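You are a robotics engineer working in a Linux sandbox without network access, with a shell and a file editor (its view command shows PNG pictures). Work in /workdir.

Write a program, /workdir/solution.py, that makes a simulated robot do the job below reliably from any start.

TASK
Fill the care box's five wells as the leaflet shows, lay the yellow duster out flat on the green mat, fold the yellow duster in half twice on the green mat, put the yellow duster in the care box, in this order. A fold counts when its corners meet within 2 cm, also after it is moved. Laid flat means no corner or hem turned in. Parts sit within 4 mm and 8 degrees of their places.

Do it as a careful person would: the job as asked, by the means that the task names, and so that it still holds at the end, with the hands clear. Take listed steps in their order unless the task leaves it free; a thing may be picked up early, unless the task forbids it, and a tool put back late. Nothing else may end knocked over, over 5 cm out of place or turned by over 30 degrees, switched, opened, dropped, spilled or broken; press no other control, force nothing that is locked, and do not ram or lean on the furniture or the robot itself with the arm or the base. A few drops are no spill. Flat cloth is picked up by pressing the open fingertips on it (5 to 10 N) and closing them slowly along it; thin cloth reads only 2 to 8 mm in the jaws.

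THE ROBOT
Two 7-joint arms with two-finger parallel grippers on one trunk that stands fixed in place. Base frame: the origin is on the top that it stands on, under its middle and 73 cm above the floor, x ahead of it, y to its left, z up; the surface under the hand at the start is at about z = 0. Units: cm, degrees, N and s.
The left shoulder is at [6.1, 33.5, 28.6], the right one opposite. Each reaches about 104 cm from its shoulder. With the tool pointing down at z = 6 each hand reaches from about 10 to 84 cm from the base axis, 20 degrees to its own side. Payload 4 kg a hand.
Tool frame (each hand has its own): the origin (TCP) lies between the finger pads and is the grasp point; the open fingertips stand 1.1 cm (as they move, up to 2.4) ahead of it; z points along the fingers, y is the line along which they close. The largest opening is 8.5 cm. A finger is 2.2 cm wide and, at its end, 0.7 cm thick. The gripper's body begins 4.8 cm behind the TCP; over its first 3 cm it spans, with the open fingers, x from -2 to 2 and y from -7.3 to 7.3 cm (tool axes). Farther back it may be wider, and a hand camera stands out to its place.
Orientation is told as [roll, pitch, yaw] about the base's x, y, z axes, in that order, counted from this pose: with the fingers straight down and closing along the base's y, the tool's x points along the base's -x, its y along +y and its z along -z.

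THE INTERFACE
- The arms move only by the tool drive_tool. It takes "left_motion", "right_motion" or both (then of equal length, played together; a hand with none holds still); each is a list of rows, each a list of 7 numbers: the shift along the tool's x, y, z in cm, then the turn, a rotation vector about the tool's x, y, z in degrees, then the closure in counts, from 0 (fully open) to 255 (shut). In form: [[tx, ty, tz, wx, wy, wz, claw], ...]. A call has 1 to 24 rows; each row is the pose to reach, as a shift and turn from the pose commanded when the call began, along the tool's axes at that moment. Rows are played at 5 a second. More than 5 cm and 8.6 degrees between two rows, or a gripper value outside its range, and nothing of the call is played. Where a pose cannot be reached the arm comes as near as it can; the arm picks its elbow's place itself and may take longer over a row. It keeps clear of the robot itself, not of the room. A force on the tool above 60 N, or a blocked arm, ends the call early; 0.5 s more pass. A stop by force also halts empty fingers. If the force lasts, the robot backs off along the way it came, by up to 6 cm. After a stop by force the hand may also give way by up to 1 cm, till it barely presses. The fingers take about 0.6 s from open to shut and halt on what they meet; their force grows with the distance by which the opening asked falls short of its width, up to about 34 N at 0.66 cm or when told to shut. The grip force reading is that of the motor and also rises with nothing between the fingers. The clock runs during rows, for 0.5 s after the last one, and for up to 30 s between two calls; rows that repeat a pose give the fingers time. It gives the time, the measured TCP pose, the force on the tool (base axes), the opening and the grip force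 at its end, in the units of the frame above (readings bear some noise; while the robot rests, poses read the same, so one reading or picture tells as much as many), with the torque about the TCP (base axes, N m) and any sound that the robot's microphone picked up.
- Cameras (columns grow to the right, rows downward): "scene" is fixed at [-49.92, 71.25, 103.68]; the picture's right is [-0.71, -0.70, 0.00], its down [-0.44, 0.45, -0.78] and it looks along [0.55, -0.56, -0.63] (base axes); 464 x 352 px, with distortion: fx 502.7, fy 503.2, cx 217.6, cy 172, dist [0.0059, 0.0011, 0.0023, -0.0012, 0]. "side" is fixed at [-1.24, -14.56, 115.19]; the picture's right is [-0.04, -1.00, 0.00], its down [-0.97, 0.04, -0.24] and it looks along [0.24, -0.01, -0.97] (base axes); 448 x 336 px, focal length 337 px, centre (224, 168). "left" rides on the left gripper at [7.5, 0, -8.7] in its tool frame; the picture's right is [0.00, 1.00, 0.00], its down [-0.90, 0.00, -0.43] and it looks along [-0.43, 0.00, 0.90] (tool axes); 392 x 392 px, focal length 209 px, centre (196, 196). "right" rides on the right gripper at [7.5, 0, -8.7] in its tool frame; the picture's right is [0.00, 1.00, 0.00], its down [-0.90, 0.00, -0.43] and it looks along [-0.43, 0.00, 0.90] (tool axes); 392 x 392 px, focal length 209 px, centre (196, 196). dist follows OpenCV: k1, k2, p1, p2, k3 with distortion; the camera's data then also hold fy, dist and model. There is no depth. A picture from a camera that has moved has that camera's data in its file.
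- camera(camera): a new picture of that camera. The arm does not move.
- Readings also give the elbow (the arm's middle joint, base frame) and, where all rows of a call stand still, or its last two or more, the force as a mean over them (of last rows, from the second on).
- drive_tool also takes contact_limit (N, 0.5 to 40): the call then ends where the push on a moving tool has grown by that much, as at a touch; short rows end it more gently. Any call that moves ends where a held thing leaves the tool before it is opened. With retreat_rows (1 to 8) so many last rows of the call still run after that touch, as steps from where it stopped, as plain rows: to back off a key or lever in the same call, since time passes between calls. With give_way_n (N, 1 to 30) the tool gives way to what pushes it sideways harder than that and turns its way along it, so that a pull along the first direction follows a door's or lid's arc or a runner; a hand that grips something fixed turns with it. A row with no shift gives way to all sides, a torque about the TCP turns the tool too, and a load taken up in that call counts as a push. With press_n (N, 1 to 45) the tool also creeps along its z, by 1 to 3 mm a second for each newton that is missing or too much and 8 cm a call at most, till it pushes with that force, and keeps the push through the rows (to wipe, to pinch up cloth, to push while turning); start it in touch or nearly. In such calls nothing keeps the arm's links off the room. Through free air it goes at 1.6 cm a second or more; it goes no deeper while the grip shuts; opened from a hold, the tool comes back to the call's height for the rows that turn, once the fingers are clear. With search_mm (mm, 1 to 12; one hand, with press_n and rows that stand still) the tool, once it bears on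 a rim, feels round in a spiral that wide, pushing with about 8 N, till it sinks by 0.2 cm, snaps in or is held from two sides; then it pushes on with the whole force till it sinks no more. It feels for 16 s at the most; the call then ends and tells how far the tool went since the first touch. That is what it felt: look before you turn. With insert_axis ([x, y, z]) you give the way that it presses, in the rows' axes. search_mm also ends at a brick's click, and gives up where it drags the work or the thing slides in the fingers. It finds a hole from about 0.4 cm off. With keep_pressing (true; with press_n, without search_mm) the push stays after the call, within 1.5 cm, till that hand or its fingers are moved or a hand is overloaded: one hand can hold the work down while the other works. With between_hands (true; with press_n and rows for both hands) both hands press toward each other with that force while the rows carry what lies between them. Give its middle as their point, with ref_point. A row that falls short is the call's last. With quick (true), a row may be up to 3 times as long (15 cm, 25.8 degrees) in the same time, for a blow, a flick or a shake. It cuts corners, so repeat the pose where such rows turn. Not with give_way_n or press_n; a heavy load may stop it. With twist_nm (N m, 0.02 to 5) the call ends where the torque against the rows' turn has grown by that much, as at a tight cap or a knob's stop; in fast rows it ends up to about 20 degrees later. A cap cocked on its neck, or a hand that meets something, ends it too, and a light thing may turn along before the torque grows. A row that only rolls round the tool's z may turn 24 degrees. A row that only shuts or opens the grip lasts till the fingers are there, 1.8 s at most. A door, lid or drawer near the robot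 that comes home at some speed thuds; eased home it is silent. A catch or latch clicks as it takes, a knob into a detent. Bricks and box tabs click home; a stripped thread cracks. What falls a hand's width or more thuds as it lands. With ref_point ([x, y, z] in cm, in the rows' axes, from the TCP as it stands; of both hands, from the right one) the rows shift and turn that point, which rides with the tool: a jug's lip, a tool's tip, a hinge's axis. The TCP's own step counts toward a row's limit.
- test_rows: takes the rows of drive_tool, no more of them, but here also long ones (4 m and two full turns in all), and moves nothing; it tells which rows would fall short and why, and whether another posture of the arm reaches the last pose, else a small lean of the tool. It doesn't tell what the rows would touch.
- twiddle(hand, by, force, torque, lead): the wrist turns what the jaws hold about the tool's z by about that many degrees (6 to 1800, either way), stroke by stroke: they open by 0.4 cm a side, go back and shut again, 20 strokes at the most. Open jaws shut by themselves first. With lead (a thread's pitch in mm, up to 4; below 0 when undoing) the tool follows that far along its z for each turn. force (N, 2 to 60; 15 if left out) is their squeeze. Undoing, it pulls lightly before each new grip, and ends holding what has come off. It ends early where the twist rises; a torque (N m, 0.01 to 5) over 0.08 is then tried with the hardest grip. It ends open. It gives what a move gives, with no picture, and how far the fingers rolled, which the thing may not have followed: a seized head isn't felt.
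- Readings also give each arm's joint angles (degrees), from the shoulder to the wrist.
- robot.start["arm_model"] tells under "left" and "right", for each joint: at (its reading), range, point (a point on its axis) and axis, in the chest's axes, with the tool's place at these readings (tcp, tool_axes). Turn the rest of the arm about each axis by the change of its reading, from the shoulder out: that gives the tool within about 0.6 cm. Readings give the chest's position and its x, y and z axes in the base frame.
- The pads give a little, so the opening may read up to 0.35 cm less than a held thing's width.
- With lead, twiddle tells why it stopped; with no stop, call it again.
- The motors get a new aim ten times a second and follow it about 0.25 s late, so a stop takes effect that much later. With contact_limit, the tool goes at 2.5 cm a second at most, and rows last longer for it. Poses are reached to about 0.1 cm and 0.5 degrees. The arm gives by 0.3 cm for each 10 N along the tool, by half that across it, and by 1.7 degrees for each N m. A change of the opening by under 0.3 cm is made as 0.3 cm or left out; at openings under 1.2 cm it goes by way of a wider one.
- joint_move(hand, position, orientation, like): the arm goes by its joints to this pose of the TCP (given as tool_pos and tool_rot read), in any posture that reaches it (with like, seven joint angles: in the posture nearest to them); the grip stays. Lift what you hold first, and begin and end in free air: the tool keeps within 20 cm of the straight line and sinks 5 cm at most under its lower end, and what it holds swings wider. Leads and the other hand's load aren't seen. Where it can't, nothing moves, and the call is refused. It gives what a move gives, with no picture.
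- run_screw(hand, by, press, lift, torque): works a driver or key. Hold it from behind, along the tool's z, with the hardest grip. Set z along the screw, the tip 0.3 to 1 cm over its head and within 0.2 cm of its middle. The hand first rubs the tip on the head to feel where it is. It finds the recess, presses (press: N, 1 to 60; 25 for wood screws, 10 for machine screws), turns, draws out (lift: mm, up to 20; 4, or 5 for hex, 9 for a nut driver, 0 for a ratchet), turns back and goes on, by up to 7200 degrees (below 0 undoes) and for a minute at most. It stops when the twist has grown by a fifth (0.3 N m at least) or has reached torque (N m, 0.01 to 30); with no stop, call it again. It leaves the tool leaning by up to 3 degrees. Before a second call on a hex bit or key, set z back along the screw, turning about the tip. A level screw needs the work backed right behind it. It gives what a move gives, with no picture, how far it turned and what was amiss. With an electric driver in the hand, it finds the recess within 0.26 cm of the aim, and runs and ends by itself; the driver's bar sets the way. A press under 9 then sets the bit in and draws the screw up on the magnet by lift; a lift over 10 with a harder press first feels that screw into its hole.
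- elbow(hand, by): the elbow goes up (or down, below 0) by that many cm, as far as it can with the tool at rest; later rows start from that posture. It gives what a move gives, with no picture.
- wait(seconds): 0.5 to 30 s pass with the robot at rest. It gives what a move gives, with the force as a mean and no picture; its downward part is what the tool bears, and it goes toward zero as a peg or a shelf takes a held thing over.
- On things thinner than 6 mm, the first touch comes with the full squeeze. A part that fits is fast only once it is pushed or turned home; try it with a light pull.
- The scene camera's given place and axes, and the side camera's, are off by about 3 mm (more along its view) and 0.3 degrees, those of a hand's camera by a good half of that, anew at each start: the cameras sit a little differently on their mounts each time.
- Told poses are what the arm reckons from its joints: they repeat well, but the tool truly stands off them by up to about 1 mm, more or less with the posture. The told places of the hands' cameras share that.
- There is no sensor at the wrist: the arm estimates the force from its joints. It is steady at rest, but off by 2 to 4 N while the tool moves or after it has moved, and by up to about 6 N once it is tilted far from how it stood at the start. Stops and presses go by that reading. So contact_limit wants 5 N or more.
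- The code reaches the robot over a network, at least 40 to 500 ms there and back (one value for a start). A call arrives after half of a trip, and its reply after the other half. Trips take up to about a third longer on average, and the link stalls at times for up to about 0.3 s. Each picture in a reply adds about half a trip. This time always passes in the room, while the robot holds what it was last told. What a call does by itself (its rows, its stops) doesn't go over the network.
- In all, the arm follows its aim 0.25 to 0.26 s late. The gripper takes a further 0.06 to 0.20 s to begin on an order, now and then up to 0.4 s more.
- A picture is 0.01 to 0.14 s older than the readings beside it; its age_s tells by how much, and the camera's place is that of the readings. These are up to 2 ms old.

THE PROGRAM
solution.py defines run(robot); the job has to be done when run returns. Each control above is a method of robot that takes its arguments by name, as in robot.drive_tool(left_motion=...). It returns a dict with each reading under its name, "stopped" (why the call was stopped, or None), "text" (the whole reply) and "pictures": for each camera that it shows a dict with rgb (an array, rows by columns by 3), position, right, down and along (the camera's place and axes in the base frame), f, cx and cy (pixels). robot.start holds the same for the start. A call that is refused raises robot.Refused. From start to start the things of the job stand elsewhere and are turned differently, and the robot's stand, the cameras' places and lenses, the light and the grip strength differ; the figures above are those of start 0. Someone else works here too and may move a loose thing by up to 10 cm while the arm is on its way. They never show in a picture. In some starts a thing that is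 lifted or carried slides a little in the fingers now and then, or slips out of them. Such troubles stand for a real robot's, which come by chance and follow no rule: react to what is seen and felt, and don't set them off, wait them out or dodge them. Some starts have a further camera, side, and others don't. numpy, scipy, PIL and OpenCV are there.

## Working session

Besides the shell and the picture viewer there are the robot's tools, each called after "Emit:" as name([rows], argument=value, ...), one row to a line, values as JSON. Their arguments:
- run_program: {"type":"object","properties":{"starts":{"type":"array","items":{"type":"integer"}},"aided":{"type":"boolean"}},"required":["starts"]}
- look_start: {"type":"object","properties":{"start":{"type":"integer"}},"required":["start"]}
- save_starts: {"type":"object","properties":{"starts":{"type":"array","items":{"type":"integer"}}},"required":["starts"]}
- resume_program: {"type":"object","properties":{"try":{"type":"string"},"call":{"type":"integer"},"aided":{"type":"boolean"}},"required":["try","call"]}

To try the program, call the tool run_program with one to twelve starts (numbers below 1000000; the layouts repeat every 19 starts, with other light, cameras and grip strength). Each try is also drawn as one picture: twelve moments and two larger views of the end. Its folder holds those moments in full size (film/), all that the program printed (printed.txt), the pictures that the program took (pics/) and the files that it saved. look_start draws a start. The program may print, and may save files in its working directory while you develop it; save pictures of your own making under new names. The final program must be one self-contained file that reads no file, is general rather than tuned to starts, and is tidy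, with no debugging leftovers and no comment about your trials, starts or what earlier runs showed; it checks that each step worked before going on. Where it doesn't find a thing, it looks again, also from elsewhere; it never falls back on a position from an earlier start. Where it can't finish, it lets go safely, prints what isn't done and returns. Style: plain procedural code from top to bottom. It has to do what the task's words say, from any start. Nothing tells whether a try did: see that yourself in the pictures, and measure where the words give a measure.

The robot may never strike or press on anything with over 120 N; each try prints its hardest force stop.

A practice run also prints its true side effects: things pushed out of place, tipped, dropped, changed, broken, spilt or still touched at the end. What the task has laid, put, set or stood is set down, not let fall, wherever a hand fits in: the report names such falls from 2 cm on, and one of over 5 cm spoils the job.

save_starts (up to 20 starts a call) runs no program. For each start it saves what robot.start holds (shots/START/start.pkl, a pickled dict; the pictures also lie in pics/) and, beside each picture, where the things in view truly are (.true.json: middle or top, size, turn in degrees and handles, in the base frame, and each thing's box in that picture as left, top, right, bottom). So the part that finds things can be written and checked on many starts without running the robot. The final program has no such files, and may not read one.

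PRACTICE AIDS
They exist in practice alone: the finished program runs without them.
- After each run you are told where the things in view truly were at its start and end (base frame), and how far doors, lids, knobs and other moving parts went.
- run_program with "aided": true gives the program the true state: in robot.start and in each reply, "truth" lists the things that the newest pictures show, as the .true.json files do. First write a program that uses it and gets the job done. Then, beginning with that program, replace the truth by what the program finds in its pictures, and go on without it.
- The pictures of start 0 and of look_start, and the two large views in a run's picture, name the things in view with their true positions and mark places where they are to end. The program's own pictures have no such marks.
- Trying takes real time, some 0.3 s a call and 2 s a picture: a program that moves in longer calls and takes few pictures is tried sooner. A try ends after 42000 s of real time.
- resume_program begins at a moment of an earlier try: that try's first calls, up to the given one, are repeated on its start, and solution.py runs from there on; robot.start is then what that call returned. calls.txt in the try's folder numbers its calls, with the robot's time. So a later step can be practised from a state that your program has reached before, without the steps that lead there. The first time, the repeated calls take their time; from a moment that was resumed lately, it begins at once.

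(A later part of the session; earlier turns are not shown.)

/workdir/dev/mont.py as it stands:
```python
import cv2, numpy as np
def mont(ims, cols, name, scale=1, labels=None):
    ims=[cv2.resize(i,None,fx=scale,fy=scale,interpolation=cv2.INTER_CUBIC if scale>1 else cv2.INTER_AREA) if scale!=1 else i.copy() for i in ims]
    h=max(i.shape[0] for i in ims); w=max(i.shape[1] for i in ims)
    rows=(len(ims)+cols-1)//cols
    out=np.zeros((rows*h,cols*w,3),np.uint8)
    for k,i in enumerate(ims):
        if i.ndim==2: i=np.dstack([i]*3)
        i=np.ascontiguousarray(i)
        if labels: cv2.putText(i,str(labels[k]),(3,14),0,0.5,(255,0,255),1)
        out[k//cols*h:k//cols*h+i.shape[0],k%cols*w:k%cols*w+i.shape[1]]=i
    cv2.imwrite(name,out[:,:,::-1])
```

Emit:
run_program(starts=[0,1,5,2,9,13], aided=true)

```text
start 0: the program ran to its end; ended at 41 s after 13 calls; force stops 0; side effects: care duster is still touched; picture: runs/005_start0/film.png
truly, at the start (base frame, cm): oak oil bottle middle [14.6, -15.5, 5.3], turned 42.0 degrees; beeswax jar middle [5.4, -23.9, 2.4], turned 27.0 degrees; green touch-up pot middle [17.6, -32.7, 2.8], turned -34.0 degrees; blue touch-up pot middle [14.8, -26.2, 2.8], turned -96.0 degrees; cork block middle [22.6, -16.7, 3.5], turned 106.0 degrees; yellow duster middle [39.3, 41.0, 1.8], its own corners [[46.7, 43.2, 0.1], [38.9, 39.1, 1.3], [25.6, 41.4, 0.1], [42.0, 50.7, 0.1]], 30% lying open; green mat top [39.5, 8.5, 0.2], turned -90.0 degrees; care box top [44.1, -28.5, 0.8], turned -90.0 degrees; care leaflet middle [65.4, -34.0, 13.3], turned -90.0 degrees; care box middle [41.0, -28.5, 1.8], turned -90.0 degrees
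truly, at the end (base frame, cm): oak oil bottle middle [14.6, -15.5, 5.3], turned 42.0 degrees; beeswax jar middle [5.4, -23.9, 2.4], turned 27.0 degrees; green touch-up pot middle [17.6, -32.7, 2.8], turned -34.0 degrees; blue touch-up pot middle [14.8, -26.2, 2.8], turned -96.0 degrees; cork block middle [22.6, -16.7, 3.5], turned 106.0 degrees; yellow duster middle [41.4, 13.2, 32.4], its own corners [[39.6, 20.9, 15.3], [39.0, 14.2, 19.1], [43.7, 5.8, 39.4], [37.1, 7.3, 29.9]], 11% lying open; green mat top [39.5, 8.5, 0.2], turned -90.0 degrees; care box top [44.1, -28.5, 0.8], turned -90.0 degrees; care box middle [41.0, -28.5, 1.8], turned -90.0 degrees; care leaflet middle [65.4, -34.0, 13.3], turned -90.0 degrees
 -77.47   84.07 -100.03] 30.527910612935294
 right t 13.0 pos [40.0, -14.57, 28.01] rot [81.7, -2.1, -10.9] F [0.2, 3.0, 1.8] gap 8.52 gf 0.0 q [-22.9, 34.5, -0.3, 133.6, -77.1, 84.0, -99.7] cmd [ 40.   -14.57  28.01]
jmove like [-15.55  11.41   0.   124.26   3.32  52.98  15.02] 35.63415832492455
 left t 20.5 pos [30.32, 41.23, 16.74] rot [0.0, -9.3, 178.3] F [0.6, 0.9, -1.0] gap 8.52 gf 0.0 q [-15.4, 11.6, 0.3, 124.2, 3.4, 53.1, 15.2] cmd [30.32 41.23 16.74]
 left t 23.1 pos [28.26, 41.39, 2.9] rot [0.1, -8.7, 178.2] F [-1.3, 0.3, -0.7] gap 4.17 gf 0.0 q [-15.8, 31.7, 2.0, 137.2, 5.3, 19.5, 14.2] cmd [28.16 41.33  2.94]
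pinch left t 26.5 pos [28.17, 41.34, 2.74] rot [0.1, -8.7, 178.4] F [-0.4, 1.2, 7.7] gap 0.27 gf 33.3 q [-15.9, 32.1, 2.0, 137.5, 5.2, 18.7, 14.2] cmd [28.17 41.34  2.74]
 duster ([38.9, 41.3, 1.7], [[46.8, 43.2, 0.1], [38.6, 39.8, 1.0], [25.2, 42.5, 0.1], [41.4, 51.1, 0.1]], 6.0, 0.27) real 118
clock: 26.5
left_tool_pos: [28.17, 41.34, 2.74]
left_tool_rot: [0.1, -8.7, 178.4]
left_wrist_force: [-0.4, 1.2, 7.7]
left_mean force: [-0.81, 0.64, 6.86]
left_ft_torque: [-0.18, 0.12, 0.11]
left_finger_gap: 0.27
left_grip_force: 33.3
left_joint angles: [-15.9, 32.1, 2.0, 137.5, 5.2, 18.7, 14.2]
left_elbow: [27.39, 39.7, 64.2]
right_tool_pos: [40.04, -14.48, 28.0]
right_tool_rot: [81.6, -1.5, -10.9]
right_wrist_force: [-0.6, 2.5, 0.9]
right_mean force: [-0.57, 2.57, 0.89]
right_ft_torque: [-0.5, -0.17, -0.2]
right_finger_gap: 8.52
right_grip_force: 0.0
right_joint angles: [-22.7, 34.5, -0.3, 133.5, -77.2, 84.0, -100.3]
right_elbow: [27.8, -42.7, 63.3]
left joints allow a turn about the tool's z of: [230.0, -270.0]
chest position: [0.01, 0.0, 28.57]
chest axes: [[1.0, 0.0, 0.0001], [0.0, 1.0, 0.0001], [-0.0001, -0.0001, 1.0]]
 left t 28.5 pos [31.13, 41.3, 14.47] rot [0.1, -8.7, 178.4] F [0.2, 1.6, -2.5] gap 0.27 gf 33.8 q [-15.5, 14.9, 0.2, 125.3, 3.2, 48.2, 15.0] cmd [31.17 41.34 14.74]
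 left t 33.0 pos [41.95, 11.4, 46.66] rot [0.0, 0.0, 179.9] F [-0.4, 0.6, -2.0] gap 0.27 gf 33.5 q [20.4, 17.1, -16.7, 57.5, 5.0, 106.1, -34.9] cmd [42.  11.5 47. ]
 duster ([44.5, 11.8, 32.9], [[50.5, 16.6, 16.2], [44.5, 14.5, 19.8], [36.1, 11.4, 39.1], [41.2, 16.8, 29.9]], 46.5, 0.12) real 218
 duster ([43.1, 13.2, 32.6], [[45.0, 20.6, 15.6], [41.7, 15.1, 19.4], [38.7, 6.6, 39.2], [36.0, 11.7, 30.1]], 46.3, 0.12) real 267
 duster ([41.4, 13.2, 32.4], [[39.2, 20.9, 15.3], [38.8, 14.1, 19.2], [43.7, 5.8, 39.4], [37.5, 6.7, 30.1]], 46.3, 0.12) real 308
wall 19:40:01

start 1: the program ran to its end; ended at 42 s after 13 calls; force stops 0; side effects: care duster is still touched; picture: runs/005_start1/film.png
truly, at the start (base frame, cm): oak oil bottle middle [6.6, -23.9, 5.3], turned -45.0 degrees; beeswax jar middle [13.6, -23.2, 2.4], turned -16.0 degrees; green touch-up pot middle [10.3, -12.3, 2.8], turned -127.0 degrees; blue touch-up pot middle [21.2, -28.5, 2.8], turned -79.0 degrees; cork block middle [22.1, -17.3, 3.5], turned -139.0 degrees; yellow duster middle [32.5, 42.0, 1.8], its own corners [[41.5, 45.8, 0.1], [32.3, 39.0, 0.1], [19.2, 40.4, 0.1], [35.4, 51.7, 0.1]], 33% lying open; green mat top [39.5, 13.5, 0.2], turned -90.0 degrees; care box top [44.1, -23.5, 0.8], turned -90.0 degrees; care box middle [41.0, -23.5, 1.8], turned -90.0 degrees; care leaflet middle [65.4, -29.0, 13.3], turned -90.0 degrees
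truly, at the end (base frame, cm): oak oil bottle middle [6.6, -23.9, 5.3], turned -45.0 degrees; beeswax jar middle [13.6, -23.2, 2.4], turned -16.0 degrees; green touch-up pot middle [10.3, -12.3, 2.8], turned -127.0 degrees; blue touch-up pot middle [21.2, -28.5, 2.8], turned -79.0 degrees; cork block middle [22.1, -17.3, 3.5], turned -139.0 degrees; yellow duster middle [40.8, 19.2, 33.2], its own corners [[37.2, 22.1, 16.3], [44.2, 16.9, 21.1], [44.8, 11.1, 40.4], [36.1, 19.5, 27.2]], 11% lying open; green mat top [39.5, 13.5, 0.2], turned -90.0 degrees; care box top [44.1, -23.5, 0.8], turned -90.0 degrees; care box middle [41.0, -23.5, 1.8], turned -90.0 degrees; care leaflet middle [65.4, -29.0, 13.3], turned -90.0 degrees
2.05 -98.06] 29.01196688603493
 right t 12.7 pos [39.95, -9.52, 28.02] rot [81.6, -1.9, -10.9] F [1.1, -0.7, 2.3] gap 8.53 gf 0.0 q [-14.1, 33.9, -1.0, 136.5, -86.5, 81.6, -97.8] cmd [39.95 -9.52 28.02]
jmove like [-16.52  18.96   0.   119.85   4.05  62.97   7.13] 37.9782260240437
 left t 20.7 pos [27.52, 41.4, 16.02] rot [0.0, -22.0, -173.4] F [-1.6, 2.0, -0.6] gap 8.53 gf 0.0 q [-15.3, 19.0, 1.6, 119.8, 3.8, 63.0, 8.0] cmd [27.52 41.4  16.02]
 left t 22.6 pos [22.16, 40.78, 3.06] rot [0.0, -22.1, -172.8] F [-1.0, 1.1, 1.5] gap 4.16 gf 0.0 q [-16.3, 35.5, 3.1, 135.8, 5.4, 30.5, 6.8] cmd [22.24 40.77  3.04]
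pinch left t 31.2 pos [21.96, 40.72, 2.81] rot [-0.2, -22.0, -172.8] F [-1.3, 3.3, 7.2] gap 0.57 gf 2.4 q [-16.2, 35.9, 3.3, 136.4, 5.5, 29.4, 6.7] cmd [21.96 40.72  2.81]
 duster ([31.9, 42.0, 1.6], [[42.7, 45.8, 0.1], [32.1, 39.1, 0.1], [18.8, 40.1, 0.1], [33.3, 52.9, 0.1]], 6.8, 0.32) real 196
clock: 31.2
left_tool_pos: [21.96, 40.72, 2.81]
left_tool_rot: [-0.2, -22.0, -172.8]
left_wrist_force: [-1.3, 3.3, 7.2]
left_mean force: [-1.44, 3.06, 7.58]
left_ft_torque: [-0.2, -0.32, 0.37]
left_finger_gap: 0.57
left_grip_force: 2.4
left_joint angles: [-16.2, 35.9, 3.3, 136.4, 5.5, 29.4, 6.7]
left_elbow: [29.58, 40.39, 62.61]
right_tool_pos: [39.94, -9.51, 28.02]
right_tool_rot: [81.6, -2.0, -10.9]
right_wrist_force: [1.1, -0.7, 2.4]
right_mean force: [1.05, -0.71, 2.35]
right_ft_torque: [-0.26, 0.23, -0.07]
right_finger_gap: 8.53
right_grip_force: 0.0
right_joint angles: [-14.1, 33.9, -1.0, 136.5, -86.5, 81.6, -97.8]
right_elbow: [28.59, -39.21, 63.51]
left joints allow a turn about the tool's z of: [260.0, -290.0]
chest position: [0.01, -0.0, 28.59]
chest axes: [[1.0, 0.0, 0.0001], [0.0, 1.0, 0.0001], [-0.0001, -0.0001, 1.0]]
 left t 32.9 pos [24.9, 40.78, 14.59] rot [-0.1, -22.0, -172.8] F [-0.7, 0.3, -0.7] gap 0.23 gf 21.7 q [-15.2, 18.1, 2.1, 125.4, 3.8, 58.3, 7.5] cmd [24.96 40.72 14.81]
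 left t 36.9 pos [41.98, 16.66, 46.8] rot [0.2, 0.0, -179.8] F [-0.9, 2.5, 0.3] gap 0.23 gf 21.6 q [14.1, 13.2, -14.3, 62.2, 3.2, 104.9, -27.4] cmd [42.  16.5 47. ]
 duster ([45.0, 16.9, 33.7], [[48.9, 17.8, 16.8], [40.8, 18.4, 21.5], [35.3, 16.7, 41.1], [49.1, 19.9, 28.0]], 46.2, 0.11) real 272
 duster ([43.5, 19.2, 33.4], [[44.2, 23.8, 16.6], [42.7, 15.2, 21.2], [37.9, 11.5, 41.0], [41.6, 23.6, 27.5]], 45.9, 0.11) real 307
 duster ([40.6, 19.1, 33.2], [[36.7, 21.2, 16.4], [44.0, 16.9, 21.1], [44.9, 11.2, 40.4], [35.8, 18.9, 27.2]], 45.7, 0.11) real 340
wall 19:40:25

start 5: the program ran to its end; ended at 41 s after 13 calls; force stops 0; side effects: care duster is still touched; picture: runs/005_start5/film.png
truly, at the start (base frame, cm): oak oil bottle middle [23.9, -24.1, 5.3], turned 55.0 degrees; beeswax jar middle [20.0, 6.2, 2.4], turned -49.0 degrees; green touch-up pot middle [22.3, -9.0, 2.8], turned 164.0 degrees; blue touch-up pot middle [11.6, -13.8, 2.8], turned 58.0 degrees; cork block middle [15.7, -24.3, 3.5], turned -144.0 degrees; yellow duster middle [37.6, 67.8, 1.8], its own corners [[46.4, 68.7, 0.1], [36.5, 67.8, 0.3], [23.8, 70.0, 0.1], [43.3, 73.4, 0.1]], 29% lying open; green mat top [39.5, 33.5, 0.2], turned -90.0 degrees; care box top [44.1, -3.5, 0.8], turned -90.0 degrees; care box middle [41.0, -3.5, 1.8], turned -90.0 degrees; care leaflet middle [65.4, -9.0, 13.3], turned -90.0 degrees
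truly, at the end (base frame, cm): oak oil bottle middle [23.9, -24.1, 5.3], turned 55.0 degrees; beeswax jar middle [20.0, 6.2, 2.4], turned -49.0 degrees; green touch-up pot middle [22.3, -9.0, 2.8], turned 164.0 degrees; blue touch-up pot middle [11.6, -13.8, 2.8], turned 58.0 degrees; cork block middle [15.7, -24.3, 3.5], turned -144.0 degrees; yellow duster middle [40.4, 38.1, 31.6], its own corners [[33.5, 39.6, 13.6], [43.2, 39.8, 19.9], [43.1, 31.7, 40.1], [41.7, 37.7, 27.4]], 12% lying open; green mat top [39.5, 33.5, 0.2], turned -90.0 degrees; care box top [44.1, -3.5, 0.8], turned -90.0 degrees; care box middle [41.0, -3.5, 1.8], turned -90.0 degrees; care leaflet middle [65.4, -9.0, 13.3], turned -90.0 degrees
-74.    80.91] 31.315456366089673
 right t 8.6 pos [39.98, 10.51, 27.96] rot [81.7, -1.8, -11.1] F [-0.2, -3.0, -2.1] gap 8.51 gf 0.1 q [23.4, 35.0, -2.9, 132.2, 55.3, -72.8, 82.1] cmd [39.98 10.51 27.96]
jmove like [-61.41  23.76   0.   104.21  -0.    52.03  70.47] 45.9334546580314
 left t 20.2 pos [26.0, 69.63, 16.82] rot [0.2, -0.1, 170.9] F [1.3, -0.2, 0.3] gap 8.51 gf 0.0 q [-62.0, 23.9, -0.7, 103.9, 0.4, 52.5, 70.2] cmd [26.   69.63 16.82]
 left t 22.5 pos [26.02, 69.67, 2.72] rot [-0.1, 0.1, 170.9] F [-0.7, -0.4, 0.4] gap 4.19 gf 0.0 q [-62.0, 39.1, -0.6, 112.1, 0.7, 28.6, 70.0] cmd [25.97 69.65  2.8 ]
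pinch left t 26.8 pos [26.01, 69.71, 2.64] rot [-0.3, 0.1, 170.8] F [-0.3, -2.1, 6.9] gap 0.32 gf 27.2 q [-62.1, 39.2, -0.7, 112.1, 0.8, 28.3, 70.0] cmd [26.01 69.71  2.64]
 duster ([37.4, 68.1, 1.7], [[46.4, 68.7, 0.1], [36.4, 67.9, 0.3], [23.0, 71.1, 0.1], [42.6, 75.1, 0.1]], 6.5, 0.27) real 132
clock: 26.8
left_tool_pos: [26.01, 69.71, 2.64]
left_tool_rot: [-0.3, 0.1, 170.8]
left_wrist_force: [-0.3, -2.1, 6.9]
left_mean force: [-0.21, -1.39, 6.73]
left_ft_torque: [0.09, 0.05, 0.03]
left_finger_gap: 0.32
left_grip_force: 27.2
left_joint angles: [-62.1, 39.2, -0.7, 112.1, 0.8, 28.3, 70.0]
left_elbow: [17.99, 56.82, 61.2]
right_tool_pos: [39.98, 10.53, 27.98]
right_tool_rot: [81.7, -1.8, -11.1]
right_wrist_force: [0.2, -2.9, -2.0]
right_mean force: [0.08, -2.71, -1.97]
right_ft_torque: [0.65, 0.18, 0.03]
right_finger_gap: 8.51
right_grip_force: 0.1
right_joint angles: [23.4, 35.0, -2.9, 132.1, 55.3, -72.8, 82.1]
right_elbow: [28.29, -23.9, 63.09]
left joints allow a turn about the tool's z of: [160.0, -310.0]
chest position: [-0.01, 0.0, 28.56]
chest axes: [[1.0, 0.0, 0.0001], [0.0, 1.0, 0.0002], [-0.0001, -0.0002, 1.0]]
 left t 28.8 pos [28.96, 69.74, 14.4] rot [-0.3, 0.1, 170.8] F [1.0, -1.1, -0.4] gap 0.32 gf 27.4 q [-58.8, 27.5, -1.0, 103.4, 0.6, 48.7, 66.8] cmd [29.01 69.71 14.64]
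 left t 33.5 pos [42.05, 36.65, 46.74] rot [0.3, -0.1, -179.9] F [-0.6, 0.7, -0.1] gap 0.32 gf 27.0 q [-19.0, 8.6, -16.1, 68.0, 2.1, 103.9, 3.6] cmd [42.  36.5 47. ]
 duster ([44.2, 38.2, 31.9], [[48.7, 44.7, 14.2], [43.8, 35.9, 20.0], [37.1, 37.6, 40.2], [43.5, 36.9, 27.8]], 46.6, 0.12) real 235
 duster ([42.4, 39.1, 31.7], [[39.2, 45.9, 13.9], [45.2, 37.9, 19.9], [38.6, 33.1, 40.1], [43.0, 37.9, 27.6]], 46.6, 0.12) real 282
 duster ([40.2, 38.0, 31.6], [[32.8, 38.2, 13.7], [42.6, 40.4, 19.8], [43.1, 31.8, 40.1], [41.7, 37.9, 27.5]], 46.6, 0.12) real 320
wall 19:40:14

start 2: the program ran to its end; ended at 41 s after 13 calls; force stops 0; side effects: care duster is still touched; picture: runs/005_start2/film.png
truly, at the start (base frame, cm): oak oil bottle middle [4.2, -15.2, 5.3], turned 3.0 degrees; beeswax jar middle [20.5, -6.7, 2.4], turned -96.0 degrees; green touch-up pot middle [11.3, 6.7, 2.8], turned -121.0 degrees; blue touch-up pot middle [10.2, -4.6, 2.8], turned 34.0 degrees; cork block middle [19.7, -15.2, 3.5], turned -5.0 degrees; yellow duster middle [36.1, 59.7, 1.5], its own corners [[44.3, 60.2, 0.1], [35.4, 55.1, 0.1], [23.4, 60.8, 0.1], [39.6, 67.0, -4.5]], 32% lying open; green mat top [39.5, 23.5, 0.2], turned -90.0 degrees; care box top [44.1, -13.5, 0.8], turned -90.0 degrees; care box middle [41.0, -13.5, 1.8], turned -90.0 degrees; care leaflet middle [65.4, -19.0, 13.3], turned -90.0 degrees
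truly, at the end (base frame, cm): oak oil bottle middle [4.2, -15.2, 5.3], turned 3.0 degrees; beeswax jar middle [20.5, -6.7, 2.4], turned -96.0 degrees; green touch-up pot middle [11.3, 6.7, 2.8], turned -121.0 degrees; blue touch-up pot middle [10.2, -4.6, 2.8], turned 34.0 degrees; cork block middle [19.7, -15.2, 3.5], turned -5.0 degrees; yellow duster middle [41.2, 28.1, 30.1], its own corners [[40.4, 24.2, 12.0], [44.9, 31.4, 18.9], [45.5, 21.5, 41.6], [44.9, 28.1, 23.0]], 11% lying open; green mat top [39.5, 23.5, 0.2], turned -90.0 degrees; care box top [44.1, -13.5, 0.8], turned -90.0 degrees; care box middle [41.0, -13.5, 1.8], turned -90.0 degrees; care leaflet middle [65.4, -19.0, 13.3], turned -90.0 degrees
4   78.94  -96.88] 28.48115192555292
 right t 12.4 pos [40.0, 0.49, 27.94] rot [81.8, -1.7, -10.9] F [1.7, -1.3, 1.7] gap 8.52 gf 0.0 q [6.6, 34.0, -0.3, 137.3, -106.6, 79.1, -96.6] cmd [40.    0.49 27.94]
jmove like [-54.64  15.     0.   118.08   0.    46.92  59.59] 38.90563200038454
 left t 23.2 pos [25.54, 60.63, 16.78] rot [0.1, -0.1, 175.2] F [1.4, -0.5, -0.7] gap 8.52 gf 0.0 q [-53.8, 15.0, 1.4, 118.0, -0.4, 47.1, 60.1] cmd [25.54 60.63 16.78]
 left t 25.1 pos [25.68, 60.62, 2.79] rot [-0.1, 0.0, 174.7] F [0.5, -1.1, 3.1] gap 4.2 gf 0.1 q [-54.3, 34.0, 0.6, 126.8, -1.0, 19.1, 61.0] cmd [25.59 60.61  2.8 ]
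pinch left t 29.0 pos [25.71, 60.68, 2.56] rot [-0.3, 0.3, 174.7] F [0.3, -2.0, 7.6] gap 0.2 gf 39.7 q [-54.7, 34.4, 0.3, 127.1, -1.0, 18.2, 61.2] cmd [25.71 60.68  2.56]
 duster ([35.9, 59.8, 1.3], [[44.3, 60.2, 0.1], [35.4, 54.8, 0.1], [22.6, 62.8, 0.1], [39.6, 67.0, -4.5]], 5.2, 0.29) real 127
clock: 29.0
left_tool_pos: [25.71, 60.68, 2.56]
left_tool_rot: [-0.3, 0.3, 174.7]
left_wrist_force: [0.3, -2.0, 7.6]
left_mean force: [-0.01, -1.94, 6.01]
left_ft_torque: [0.23, -0.1, -0.07]
left_finger_gap: 0.2
left_grip_force: 39.7
left_joint angles: [-54.7, 34.4, 0.3, 127.1, -1.0, 18.2, 61.2]
left_elbow: [19.3, 52.69, 63.29]
right_tool_pos: [39.98, 0.5, 27.95]
right_tool_rot: [81.8, -1.7, -10.9]
right_wrist_force: [1.8, -1.3, 1.6]
right_mean force: [1.69, -1.33, 1.59]
right_ft_torque: [-0.18, 0.0, 0.26]
right_finger_gap: 8.52
right_grip_force: 0.0
right_joint angles: [6.6, 34.0, -0.3, 137.4, -106.6, 79.1, -96.6]
right_elbow: [29.41, -30.81, 63.49]
left joints allow a turn about the tool's z of: [190.0, -310.0]
chest position: [-0.01, -0.01, 28.59]
chest axes: [[1.0, 0.0, 0.0001], [0.0, 1.0, 0.0001], [-0.0001, -0.0001, 1.0]]
 left t 30.8 pos [28.74, 60.67, 14.38] rot [-0.1, 0.2, 174.7] F [-3.1, 0.9, -1.9] gap 0.2 gf 39.8 q [-50.3, 19.6, 0.8, 117.1, -0.5, 43.1, 56.7] cmd [28.71 60.68 14.56]
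 left t 35.2 pos [42.29, 26.65, 46.79] rot [0.4, -0.3, -179.8] F [-1.3, -2.5, 0.2] gap 0.2 gf 39.6 q [-7.2, 9.9, -21.5, 66.7, 3.3, 104.2, -13.5] cmd [42.  26.5 47. ]
 duster ([44.5, 27.4, 30.3], [[41.8, 31.2, 12.2], [45.4, 24.4, 18.9], [36.4, 26.5, 41.7], [42.9, 23.3, 23.2]], 46.1, 0.12) real 218
 duster ([42.9, 28.4, 30.1], [[39.3, 26.8, 12.0], [47.7, 27.6, 18.9], [39.1, 21.4, 41.6], [45.3, 25.3, 23.0]], 46.0, 0.11) real 256
 duster ([41.1, 28.0, 30.1], [[40.6, 24.1, 12.0], [44.3, 31.6, 18.9], [45.3, 21.4, 41.6], [44.6, 28.2, 23.0]], 45.9, 0.11) real 290
wall 19:39:40

start 9: the program ran to its end; ended at 35 s after 13 calls; force stops 0; side effects: care duster is still touched; picture: runs/005_start9/film.png
truly, at the start (base frame, cm): oak oil bottle middle [6.3, -22.3, 5.3], turned -80.0 degrees; beeswax jar middle [11.0, -4.2, 2.4], turned -41.0 degrees; green touch-up pot middle [10.7, 20.4, 2.8], turned -115.0 degrees; blue touch-up pot middle [14.9, -25.3, 2.8], turned 19.0 degrees; cork block middle [10.5, 5.3, 3.5], turned -165.0 degrees; yellow duster middle [27.6, 65.2, 1.4], its own corners [[35.3, 69.5, 0.1], [26.4, 64.6, 0.1], [16.4, 64.1, 0.1], [29.7, 72.5, -4.5]], 32% lying open; green mat top [34.5, 28.5, 0.2], turned -90.0 degrees; care box top [39.1, -8.5, 0.8], turned -90.0 degrees; care box middle [36.0, -8.5, 1.8], turned -90.0 degrees; care leaflet middle [60.4, -14.0, 13.3], turned -90.0 degrees
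truly, at the end (base frame, cm): oak oil bottle middle [6.3, -22.3, 5.3], turned -80.0 degrees; beeswax jar middle [11.0, -4.2, 2.4], turned -41.0 degrees; green touch-up pot middle [10.7, 20.4, 2.8], turned -115.0 degrees; blue touch-up pot middle [14.9, -25.3, 2.8], turned 19.0 degrees; cork block middle [10.5, 5.3, 3.5], turned -165.0 degrees; yellow duster middle [40.5, 33.9, 33.9], its own corners [[37.7, 38.9, 16.9], [41.2, 32.3, 23.1], [41.4, 27.1, 39.6], [37.8, 34.9, 26.1]], 14% lying open; green mat top [34.5, 28.5, 0.2], turned -90.0 degrees; care box top [39.1, -8.5, 0.8], turned -90.0 degrees; care box middle [36.0, -8.5, 1.8], turned -90.0 degrees; care leaflet middle [60.4, -14.0, 13.3], turned -90.0 degrees
5.53  63.61 -76.87  82.28] 29.511301415075657
 right t 8.8 pos [39.95, 5.51, 27.98] rot [81.6, -1.6, -11.2] F [1.9, 0.6, -1.4] gap 8.53 gf 0.0 q [14.6, 34.2, -2.7, 135.5, 63.6, -75.5, 83.0] cmd [39.95  5.51 27.98]
jmove like [-68.1   14.88   0.   118.25   0.    46.86  62.49] 38.81513971079401
 left t 19.9 pos [18.58, 64.33, 16.83] rot [0.0, 0.0, -174.3] F [-0.5, 0.3, 0.1] gap 8.53 gf 0.1 q [-67.6, 14.8, 0.9, 118.2, -0.4, 46.9, 63.0] cmd [18.58 64.33 16.83]
 left t 21.6 pos [18.59, 64.31, 2.68] rot [0.3, -0.1, -174.3] F [-1.0, 0.7, 0.3] gap 4.16 gf 0.1 q [-67.9, 34.2, 0.6, 126.8, -1.1, 19.3, 63.7] cmd [18.59 64.32  2.8 ]
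pinch left t 24.4 pos [18.63, 64.35, 2.56] rot [-0.2, 0.0, -174.3] F [-2.5, 0.2, 7.0] gap 0.24 gf 42.0 q [-67.8, 34.4, 0.6, 127.2, -1.0, 18.3, 63.6] cmd [18.63 64.35  2.56]
 duster ([27.5, 65.3, 1.3], [[35.3, 69.5, 0.1], [26.5, 64.9, 0.1], [15.5, 64.8, 0.1], [28.8, 73.3, -5.3]], 5.5, 0.3) real 105
clock: 24.4
left_tool_pos: [18.63, 64.35, 2.56]
left_tool_rot: [-0.2, 0.0, -174.3]
left_wrist_force: [-2.5, 0.2, 7.0]
left_mean force: [-1.35, 0.25, 6.44]
left_ft_torque: [0.03, -0.41, 0.1]
left_finger_gap: 0.24
left_grip_force: 42.0
left_joint angles: [-67.8, 34.4, 0.6, 127.2, -1.0, 18.3, 63.6]
left_elbow: [14.51, 55.2, 63.32]
right_tool_pos: [40.0, 5.5, 28.0]
right_tool_rot: [81.6, -1.6, -11.2]
right_wrist_force: [2.2, 0.5, -1.2]
right_mean force: [2.12, 0.48, -1.11]
right_ft_torque: [0.33, -0.34, 0.5]
right_finger_gap: 8.53
right_grip_force: 0.0
right_joint angles: [14.6, 34.2, -2.7, 135.5, 63.6, -75.5, 83.0]
right_elbow: [28.99, -27.61, 63.41]
left joints allow a turn about the tool's z of: [180.0, -310.0]
chest position: [-0.01, -0.0, 28.58]
chest axes: [[1.0, 0.0, 0.0], [0.0, 1.0, 0.0002], [0.0, -0.0002, 1.0]]
 left t 26.1 pos [21.6, 64.25, 14.28] rot [0.0, 0.0, -174.3] F [-0.7, 0.3, -0.1] gap 0.24 gf 41.8 q [-62.7, 18.9, 1.2, 118.5, -0.6, 42.6, 58.6] cmd [21.63 64.35 14.56]
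 left t 30.5 pos [41.89, 31.49, 46.79] rot [0.1, 0.0, -179.9] F [-2.3, -0.8, -0.6] gap 0.24 gf 42.0 q [-18.6, 8.7, -25.9, 68.4, 3.8, 103.7, -6.3] cmd [42.  31.5 47. ]
 duster ([44.4, 32.4, 34.2], [[49.3, 35.2, 17.4], [43.1, 33.1, 23.5], [36.9, 33.1, 39.3], [45.9, 35.4, 26.3]], 46.5, 0.15) real 205
 duster ([43.0, 34.1, 34.1], [[45.3, 39.3, 17.2], [41.8, 33.3, 23.3], [37.9, 29.5, 39.5], [42.3, 36.9, 26.2]], 46.7, 0.14) real 239
 duster ([40.4, 33.8, 33.9], [[37.3, 38.7, 16.9], [40.7, 32.1, 23.1], [41.4, 27.2, 39.6], [37.5, 34.8, 26.1]], 46.8, 0.15) real 270
wall 19:39:18

start 13: the program ran to its end; ended at 37 s after 13 calls; force stops 0; side effects: care duster is still touched; picture: runs/005_start13/film.png
truly, at the start (base frame, cm): oak oil bottle middle [35.3, -44.0, 5.3], turned -168.0 degrees; beeswax jar middle [4.9, -15.7, 2.4], turned -130.0 degrees; green touch-up pot middle [17.3, -11.8, 2.8], turned 87.0 degrees; blue touch-up pot middle [0.1, -23.7, 2.8], turned 130.0 degrees; cork block middle [17.7, -23.7, 3.5], turned 18.0 degrees; yellow duster middle [29.3, 51.0, 1.7], its own corners [[36.3, 57.5, 0.1], [29.7, 48.1, 0.1], [17.6, 46.9, 0.1], [28.9, 61.1, 0.1]], 31% lying open; green mat top [34.5, 18.5, 0.2], turned -90.0 degrees; care box top [39.1, -18.5, 0.8], turned -90.0 degrees; care leaflet middle [60.4, -24.0, 13.3], turned -90.0 degrees; care box middle [36.0, -18.5, 1.8], turned -90.0 degrees
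truly, at the end (base frame, cm): oak oil bottle middle [35.3, -44.0, 5.3], turned -168.0 degrees; beeswax jar middle [4.9, -15.7, 2.4], turned -130.0 degrees; green touch-up pot middle [17.3, -11.8, 2.8], turned 87.0 degrees; blue touch-up pot middle [0.1, -23.7, 2.8], turned 130.0 degrees; cork block middle [17.7, -23.7, 3.5], turned 18.0 degrees; yellow duster middle [40.9, 24.1, 34.0], its own corners [[37.6, 29.3, 17.2], [39.0, 23.5, 21.0], [48.2, 16.2, 41.0], [38.1, 19.7, 30.2]], 12% lying open; green mat top [34.5, 18.5, 0.2], turned -90.0 degrees; care box top [39.1, -18.5, 0.8], turned -90.0 degrees; care box middle [36.0, -18.5, 1.8], turned -90.0 degrees; care leaflet middle [60.4, -24.0, 13.3], turned -90.0 degrees
1 -96.95] 28.309629435960602
 right t 12.8 pos [40.0, -4.54, 27.97] rot [81.7, -1.6, -11.2] F [-1.1, -1.9, 2.5] gap 8.53 gf 0.0 q [-3.9, 33.8, -0.7, 137.9, -96.8, 80.2, -96.6] cmd [40.   -4.54 27.97]
jmove like [-36.1   14.8    0.   122.33   5.37  58.34  13.35] 36.66182599878754
 left t 19.9 pos [23.91, 49.16, 16.44] rot [0.1, -16.2, -160.9] F [1.3, 1.9, -1.1] gap 8.53 gf 0.1 q [-37.7, 15.1, -1.6, 122.1, 5.8, 58.5, 13.3] cmd [23.91 49.16 16.44]
 left t 21.9 pos [20.33, 47.81, 3.02] rot [-0.2, -16.0, -160.5] F [0.7, 0.4, -0.1] gap 4.16 gf 0.0 q [-36.8, 33.2, 2.1, 136.9, 9.9, 25.2, 9.8] cmd [20.27 47.84  3.01]
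pinch left t 25.0 pos [20.19, 47.77, 2.72] rot [-0.1, -15.6, -160.5] F [0.8, 1.2, 8.1] gap 0.28 gf 35.6 q [-37.1, 33.7, 2.2, 137.5, 10.0, 23.9, 9.9] cmd [20.19 47.77  2.72]
 duster ([28.6, 51.2, 1.6], [[36.7, 57.7, 0.1], [28.7, 48.4, 0.1], [16.3, 47.4, 0.1], [27.0, 61.6, 0.1]], 5.7, 0.28) real 112
clock: 25.0
left_tool_pos: [20.19, 47.77, 2.72]
left_tool_rot: [-0.1, -15.6, -160.5]
left_wrist_force: [0.8, 1.2, 8.1]
left_mean force: [0.52, 1.23, 6.43]
left_ft_torque: [-0.08, 0.19, 0.21]
left_finger_gap: 0.28
left_grip_force: 35.6
left_joint angles: [-37.1, 33.7, 2.2, 137.5, 10.0, 23.9, 9.9]
left_elbow: [24.3, 47.49, 63.59]
right_tool_pos: [40.01, -4.54, 28.0]
right_tool_rot: [81.7, -1.7, -11.2]
right_wrist_force: [-0.5, -2.1, 2.3]
right_mean force: [-0.47, -2.12, 2.32]
right_ft_torque: [-0.25, -0.19, 0.0]
right_finger_gap: 8.53
right_grip_force: 0.1
right_joint angles: [-3.9, 33.8, -0.7, 137.9, -96.8, 80.2, -96.6]
right_elbow: [29.29, -35.1, 63.6]
left joints allow a turn about the tool's z of: [240.0, -280.0]
chest position: [0.01, 0.0, 28.57]
chest axes: [[1.0, 0.0, 0.0001], [0.0, 1.0, 0.0001], [-0.0001, -0.0001, 1.0]]
 left t 26.8 pos [23.18, 47.72, 14.48] rot [-0.1, -15.6, -160.5] F [1.2, 0.7, -1.2] gap 0.28 gf 35.1 q [-35.9, 15.6, -0.9, 126.6, 5.5, 53.0, 11.5] cmd [23.19 47.77 14.72]
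 left t 31.1 pos [42.11, 21.51, 46.78] rot [0.0, -0.4, 179.9] F [0.5, 0.9, -0.2] gap 0.28 gf 35.5 q [-0.1, 11.8, -23.8, 64.6, 4.7, 104.8, -22.1] cmd [42.  21.5 47. ]
 duster ([44.7, 21.9, 34.1], [[50.4, 24.5, 17.4], [44.1, 24.4, 21.4], [34.6, 19.4, 39.6], [41.7, 26.2, 30.6]], 46.5, 0.12) real 215
 duster ([43.4, 24.0, 34.1], [[44.5, 30.0, 17.3], [41.2, 25.1, 21.2], [40.0, 13.6, 41.3], [38.1, 23.6, 30.5]], 46.5, 0.12) real 258
 duster ([40.7, 23.9, 34.0], [[36.8, 28.3, 17.1], [38.6, 22.8, 21.1], [48.2, 16.2, 41.0], [38.2, 19.2, 30.4]], 46.4, 0.11) real 291
wall 19:39:37
```

```bash
cd /workdir; ls runs; grep -H wall runs/005*/printed.txt
```

```text
002_start0
003_start0
004_start0
004_start1
004_start5
005_start0
005_start1
005_start13
005_start2
005_start5
005_start9
runs/005_start0/printed.txt:wall 19:34:46
runs/005_start0/printed.txt:wall 19:40:01
runs/005_start1/printed.txt:wall 19:34:41
runs/005_start1/printed.txt:wall 19:40:25
runs/005_start13/printed.txt:wall 19:34:42
runs/005_start13/printed.txt:wall 19:39:37
runs/005_start2/printed.txt:wall 19:34:47
runs/005_start2/printed.txt:wall 19:39:40
runs/005_start5/printed.txt:wall 19:34:48
runs/005_start5/printed.txt:wall 19:40:14
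runs/005_start9/printed.txt:wall 19:34:47
runs/005_start9/printed.txt:wall 19:39:18
```

```bash
cd /workdir; cat > dev/pm.py <<'E'
import pickle,glob,sys
sys.path.insert(0,'dev')
from mont import *
def up(p):
    im=p['rgb']
    if im.shape[0]!=im.shape[1]: return im
    ref=np.array([1.,0,0]) if abs(p['along'][2])>0.7 else np.array([0,0,1.])
    v=[-p['down']@ref,p['right']@ref,p['down']@ref,-p['right']@ref]
    return np.rot90(im,int(np.argmax(v)))
if __name__=='__main__':
    cols=int(sys.argv[2]) if len(sys.argv)>2 else 4; sc=float(sys.argv[3]) if len(sys.argv)>3 else 1
    F=[]
    for d in sorted(glob.glob(sys.argv[1])):
        G=sorted(glob.glob(d+'/p[0-9]*.pkl'))
        if len(sys.argv)>4:
            a=sys.argv[4]
            G=eval('G['+a+']') if ':' in a else [G[i] for i in eval(a+',') if i<len(G)] if a[0] in '-0123456789' else [g for g in G if any(t in g.split('/')[-1] for t in a.split(','))]
        F+=G
    P=[pickle.load(open(f,'rb')) for f in F]
    mont([up(p['pic']) for p in P],cols,'v/a.png',scale=sc,labels=[f.split('/')[-2].split('start')[1]+' '+f.split('/')[-1][:-4] for f in F])
E
python3 dev/pm.py 'runs/005*' 5 1.0
```

```text
(no output)
```

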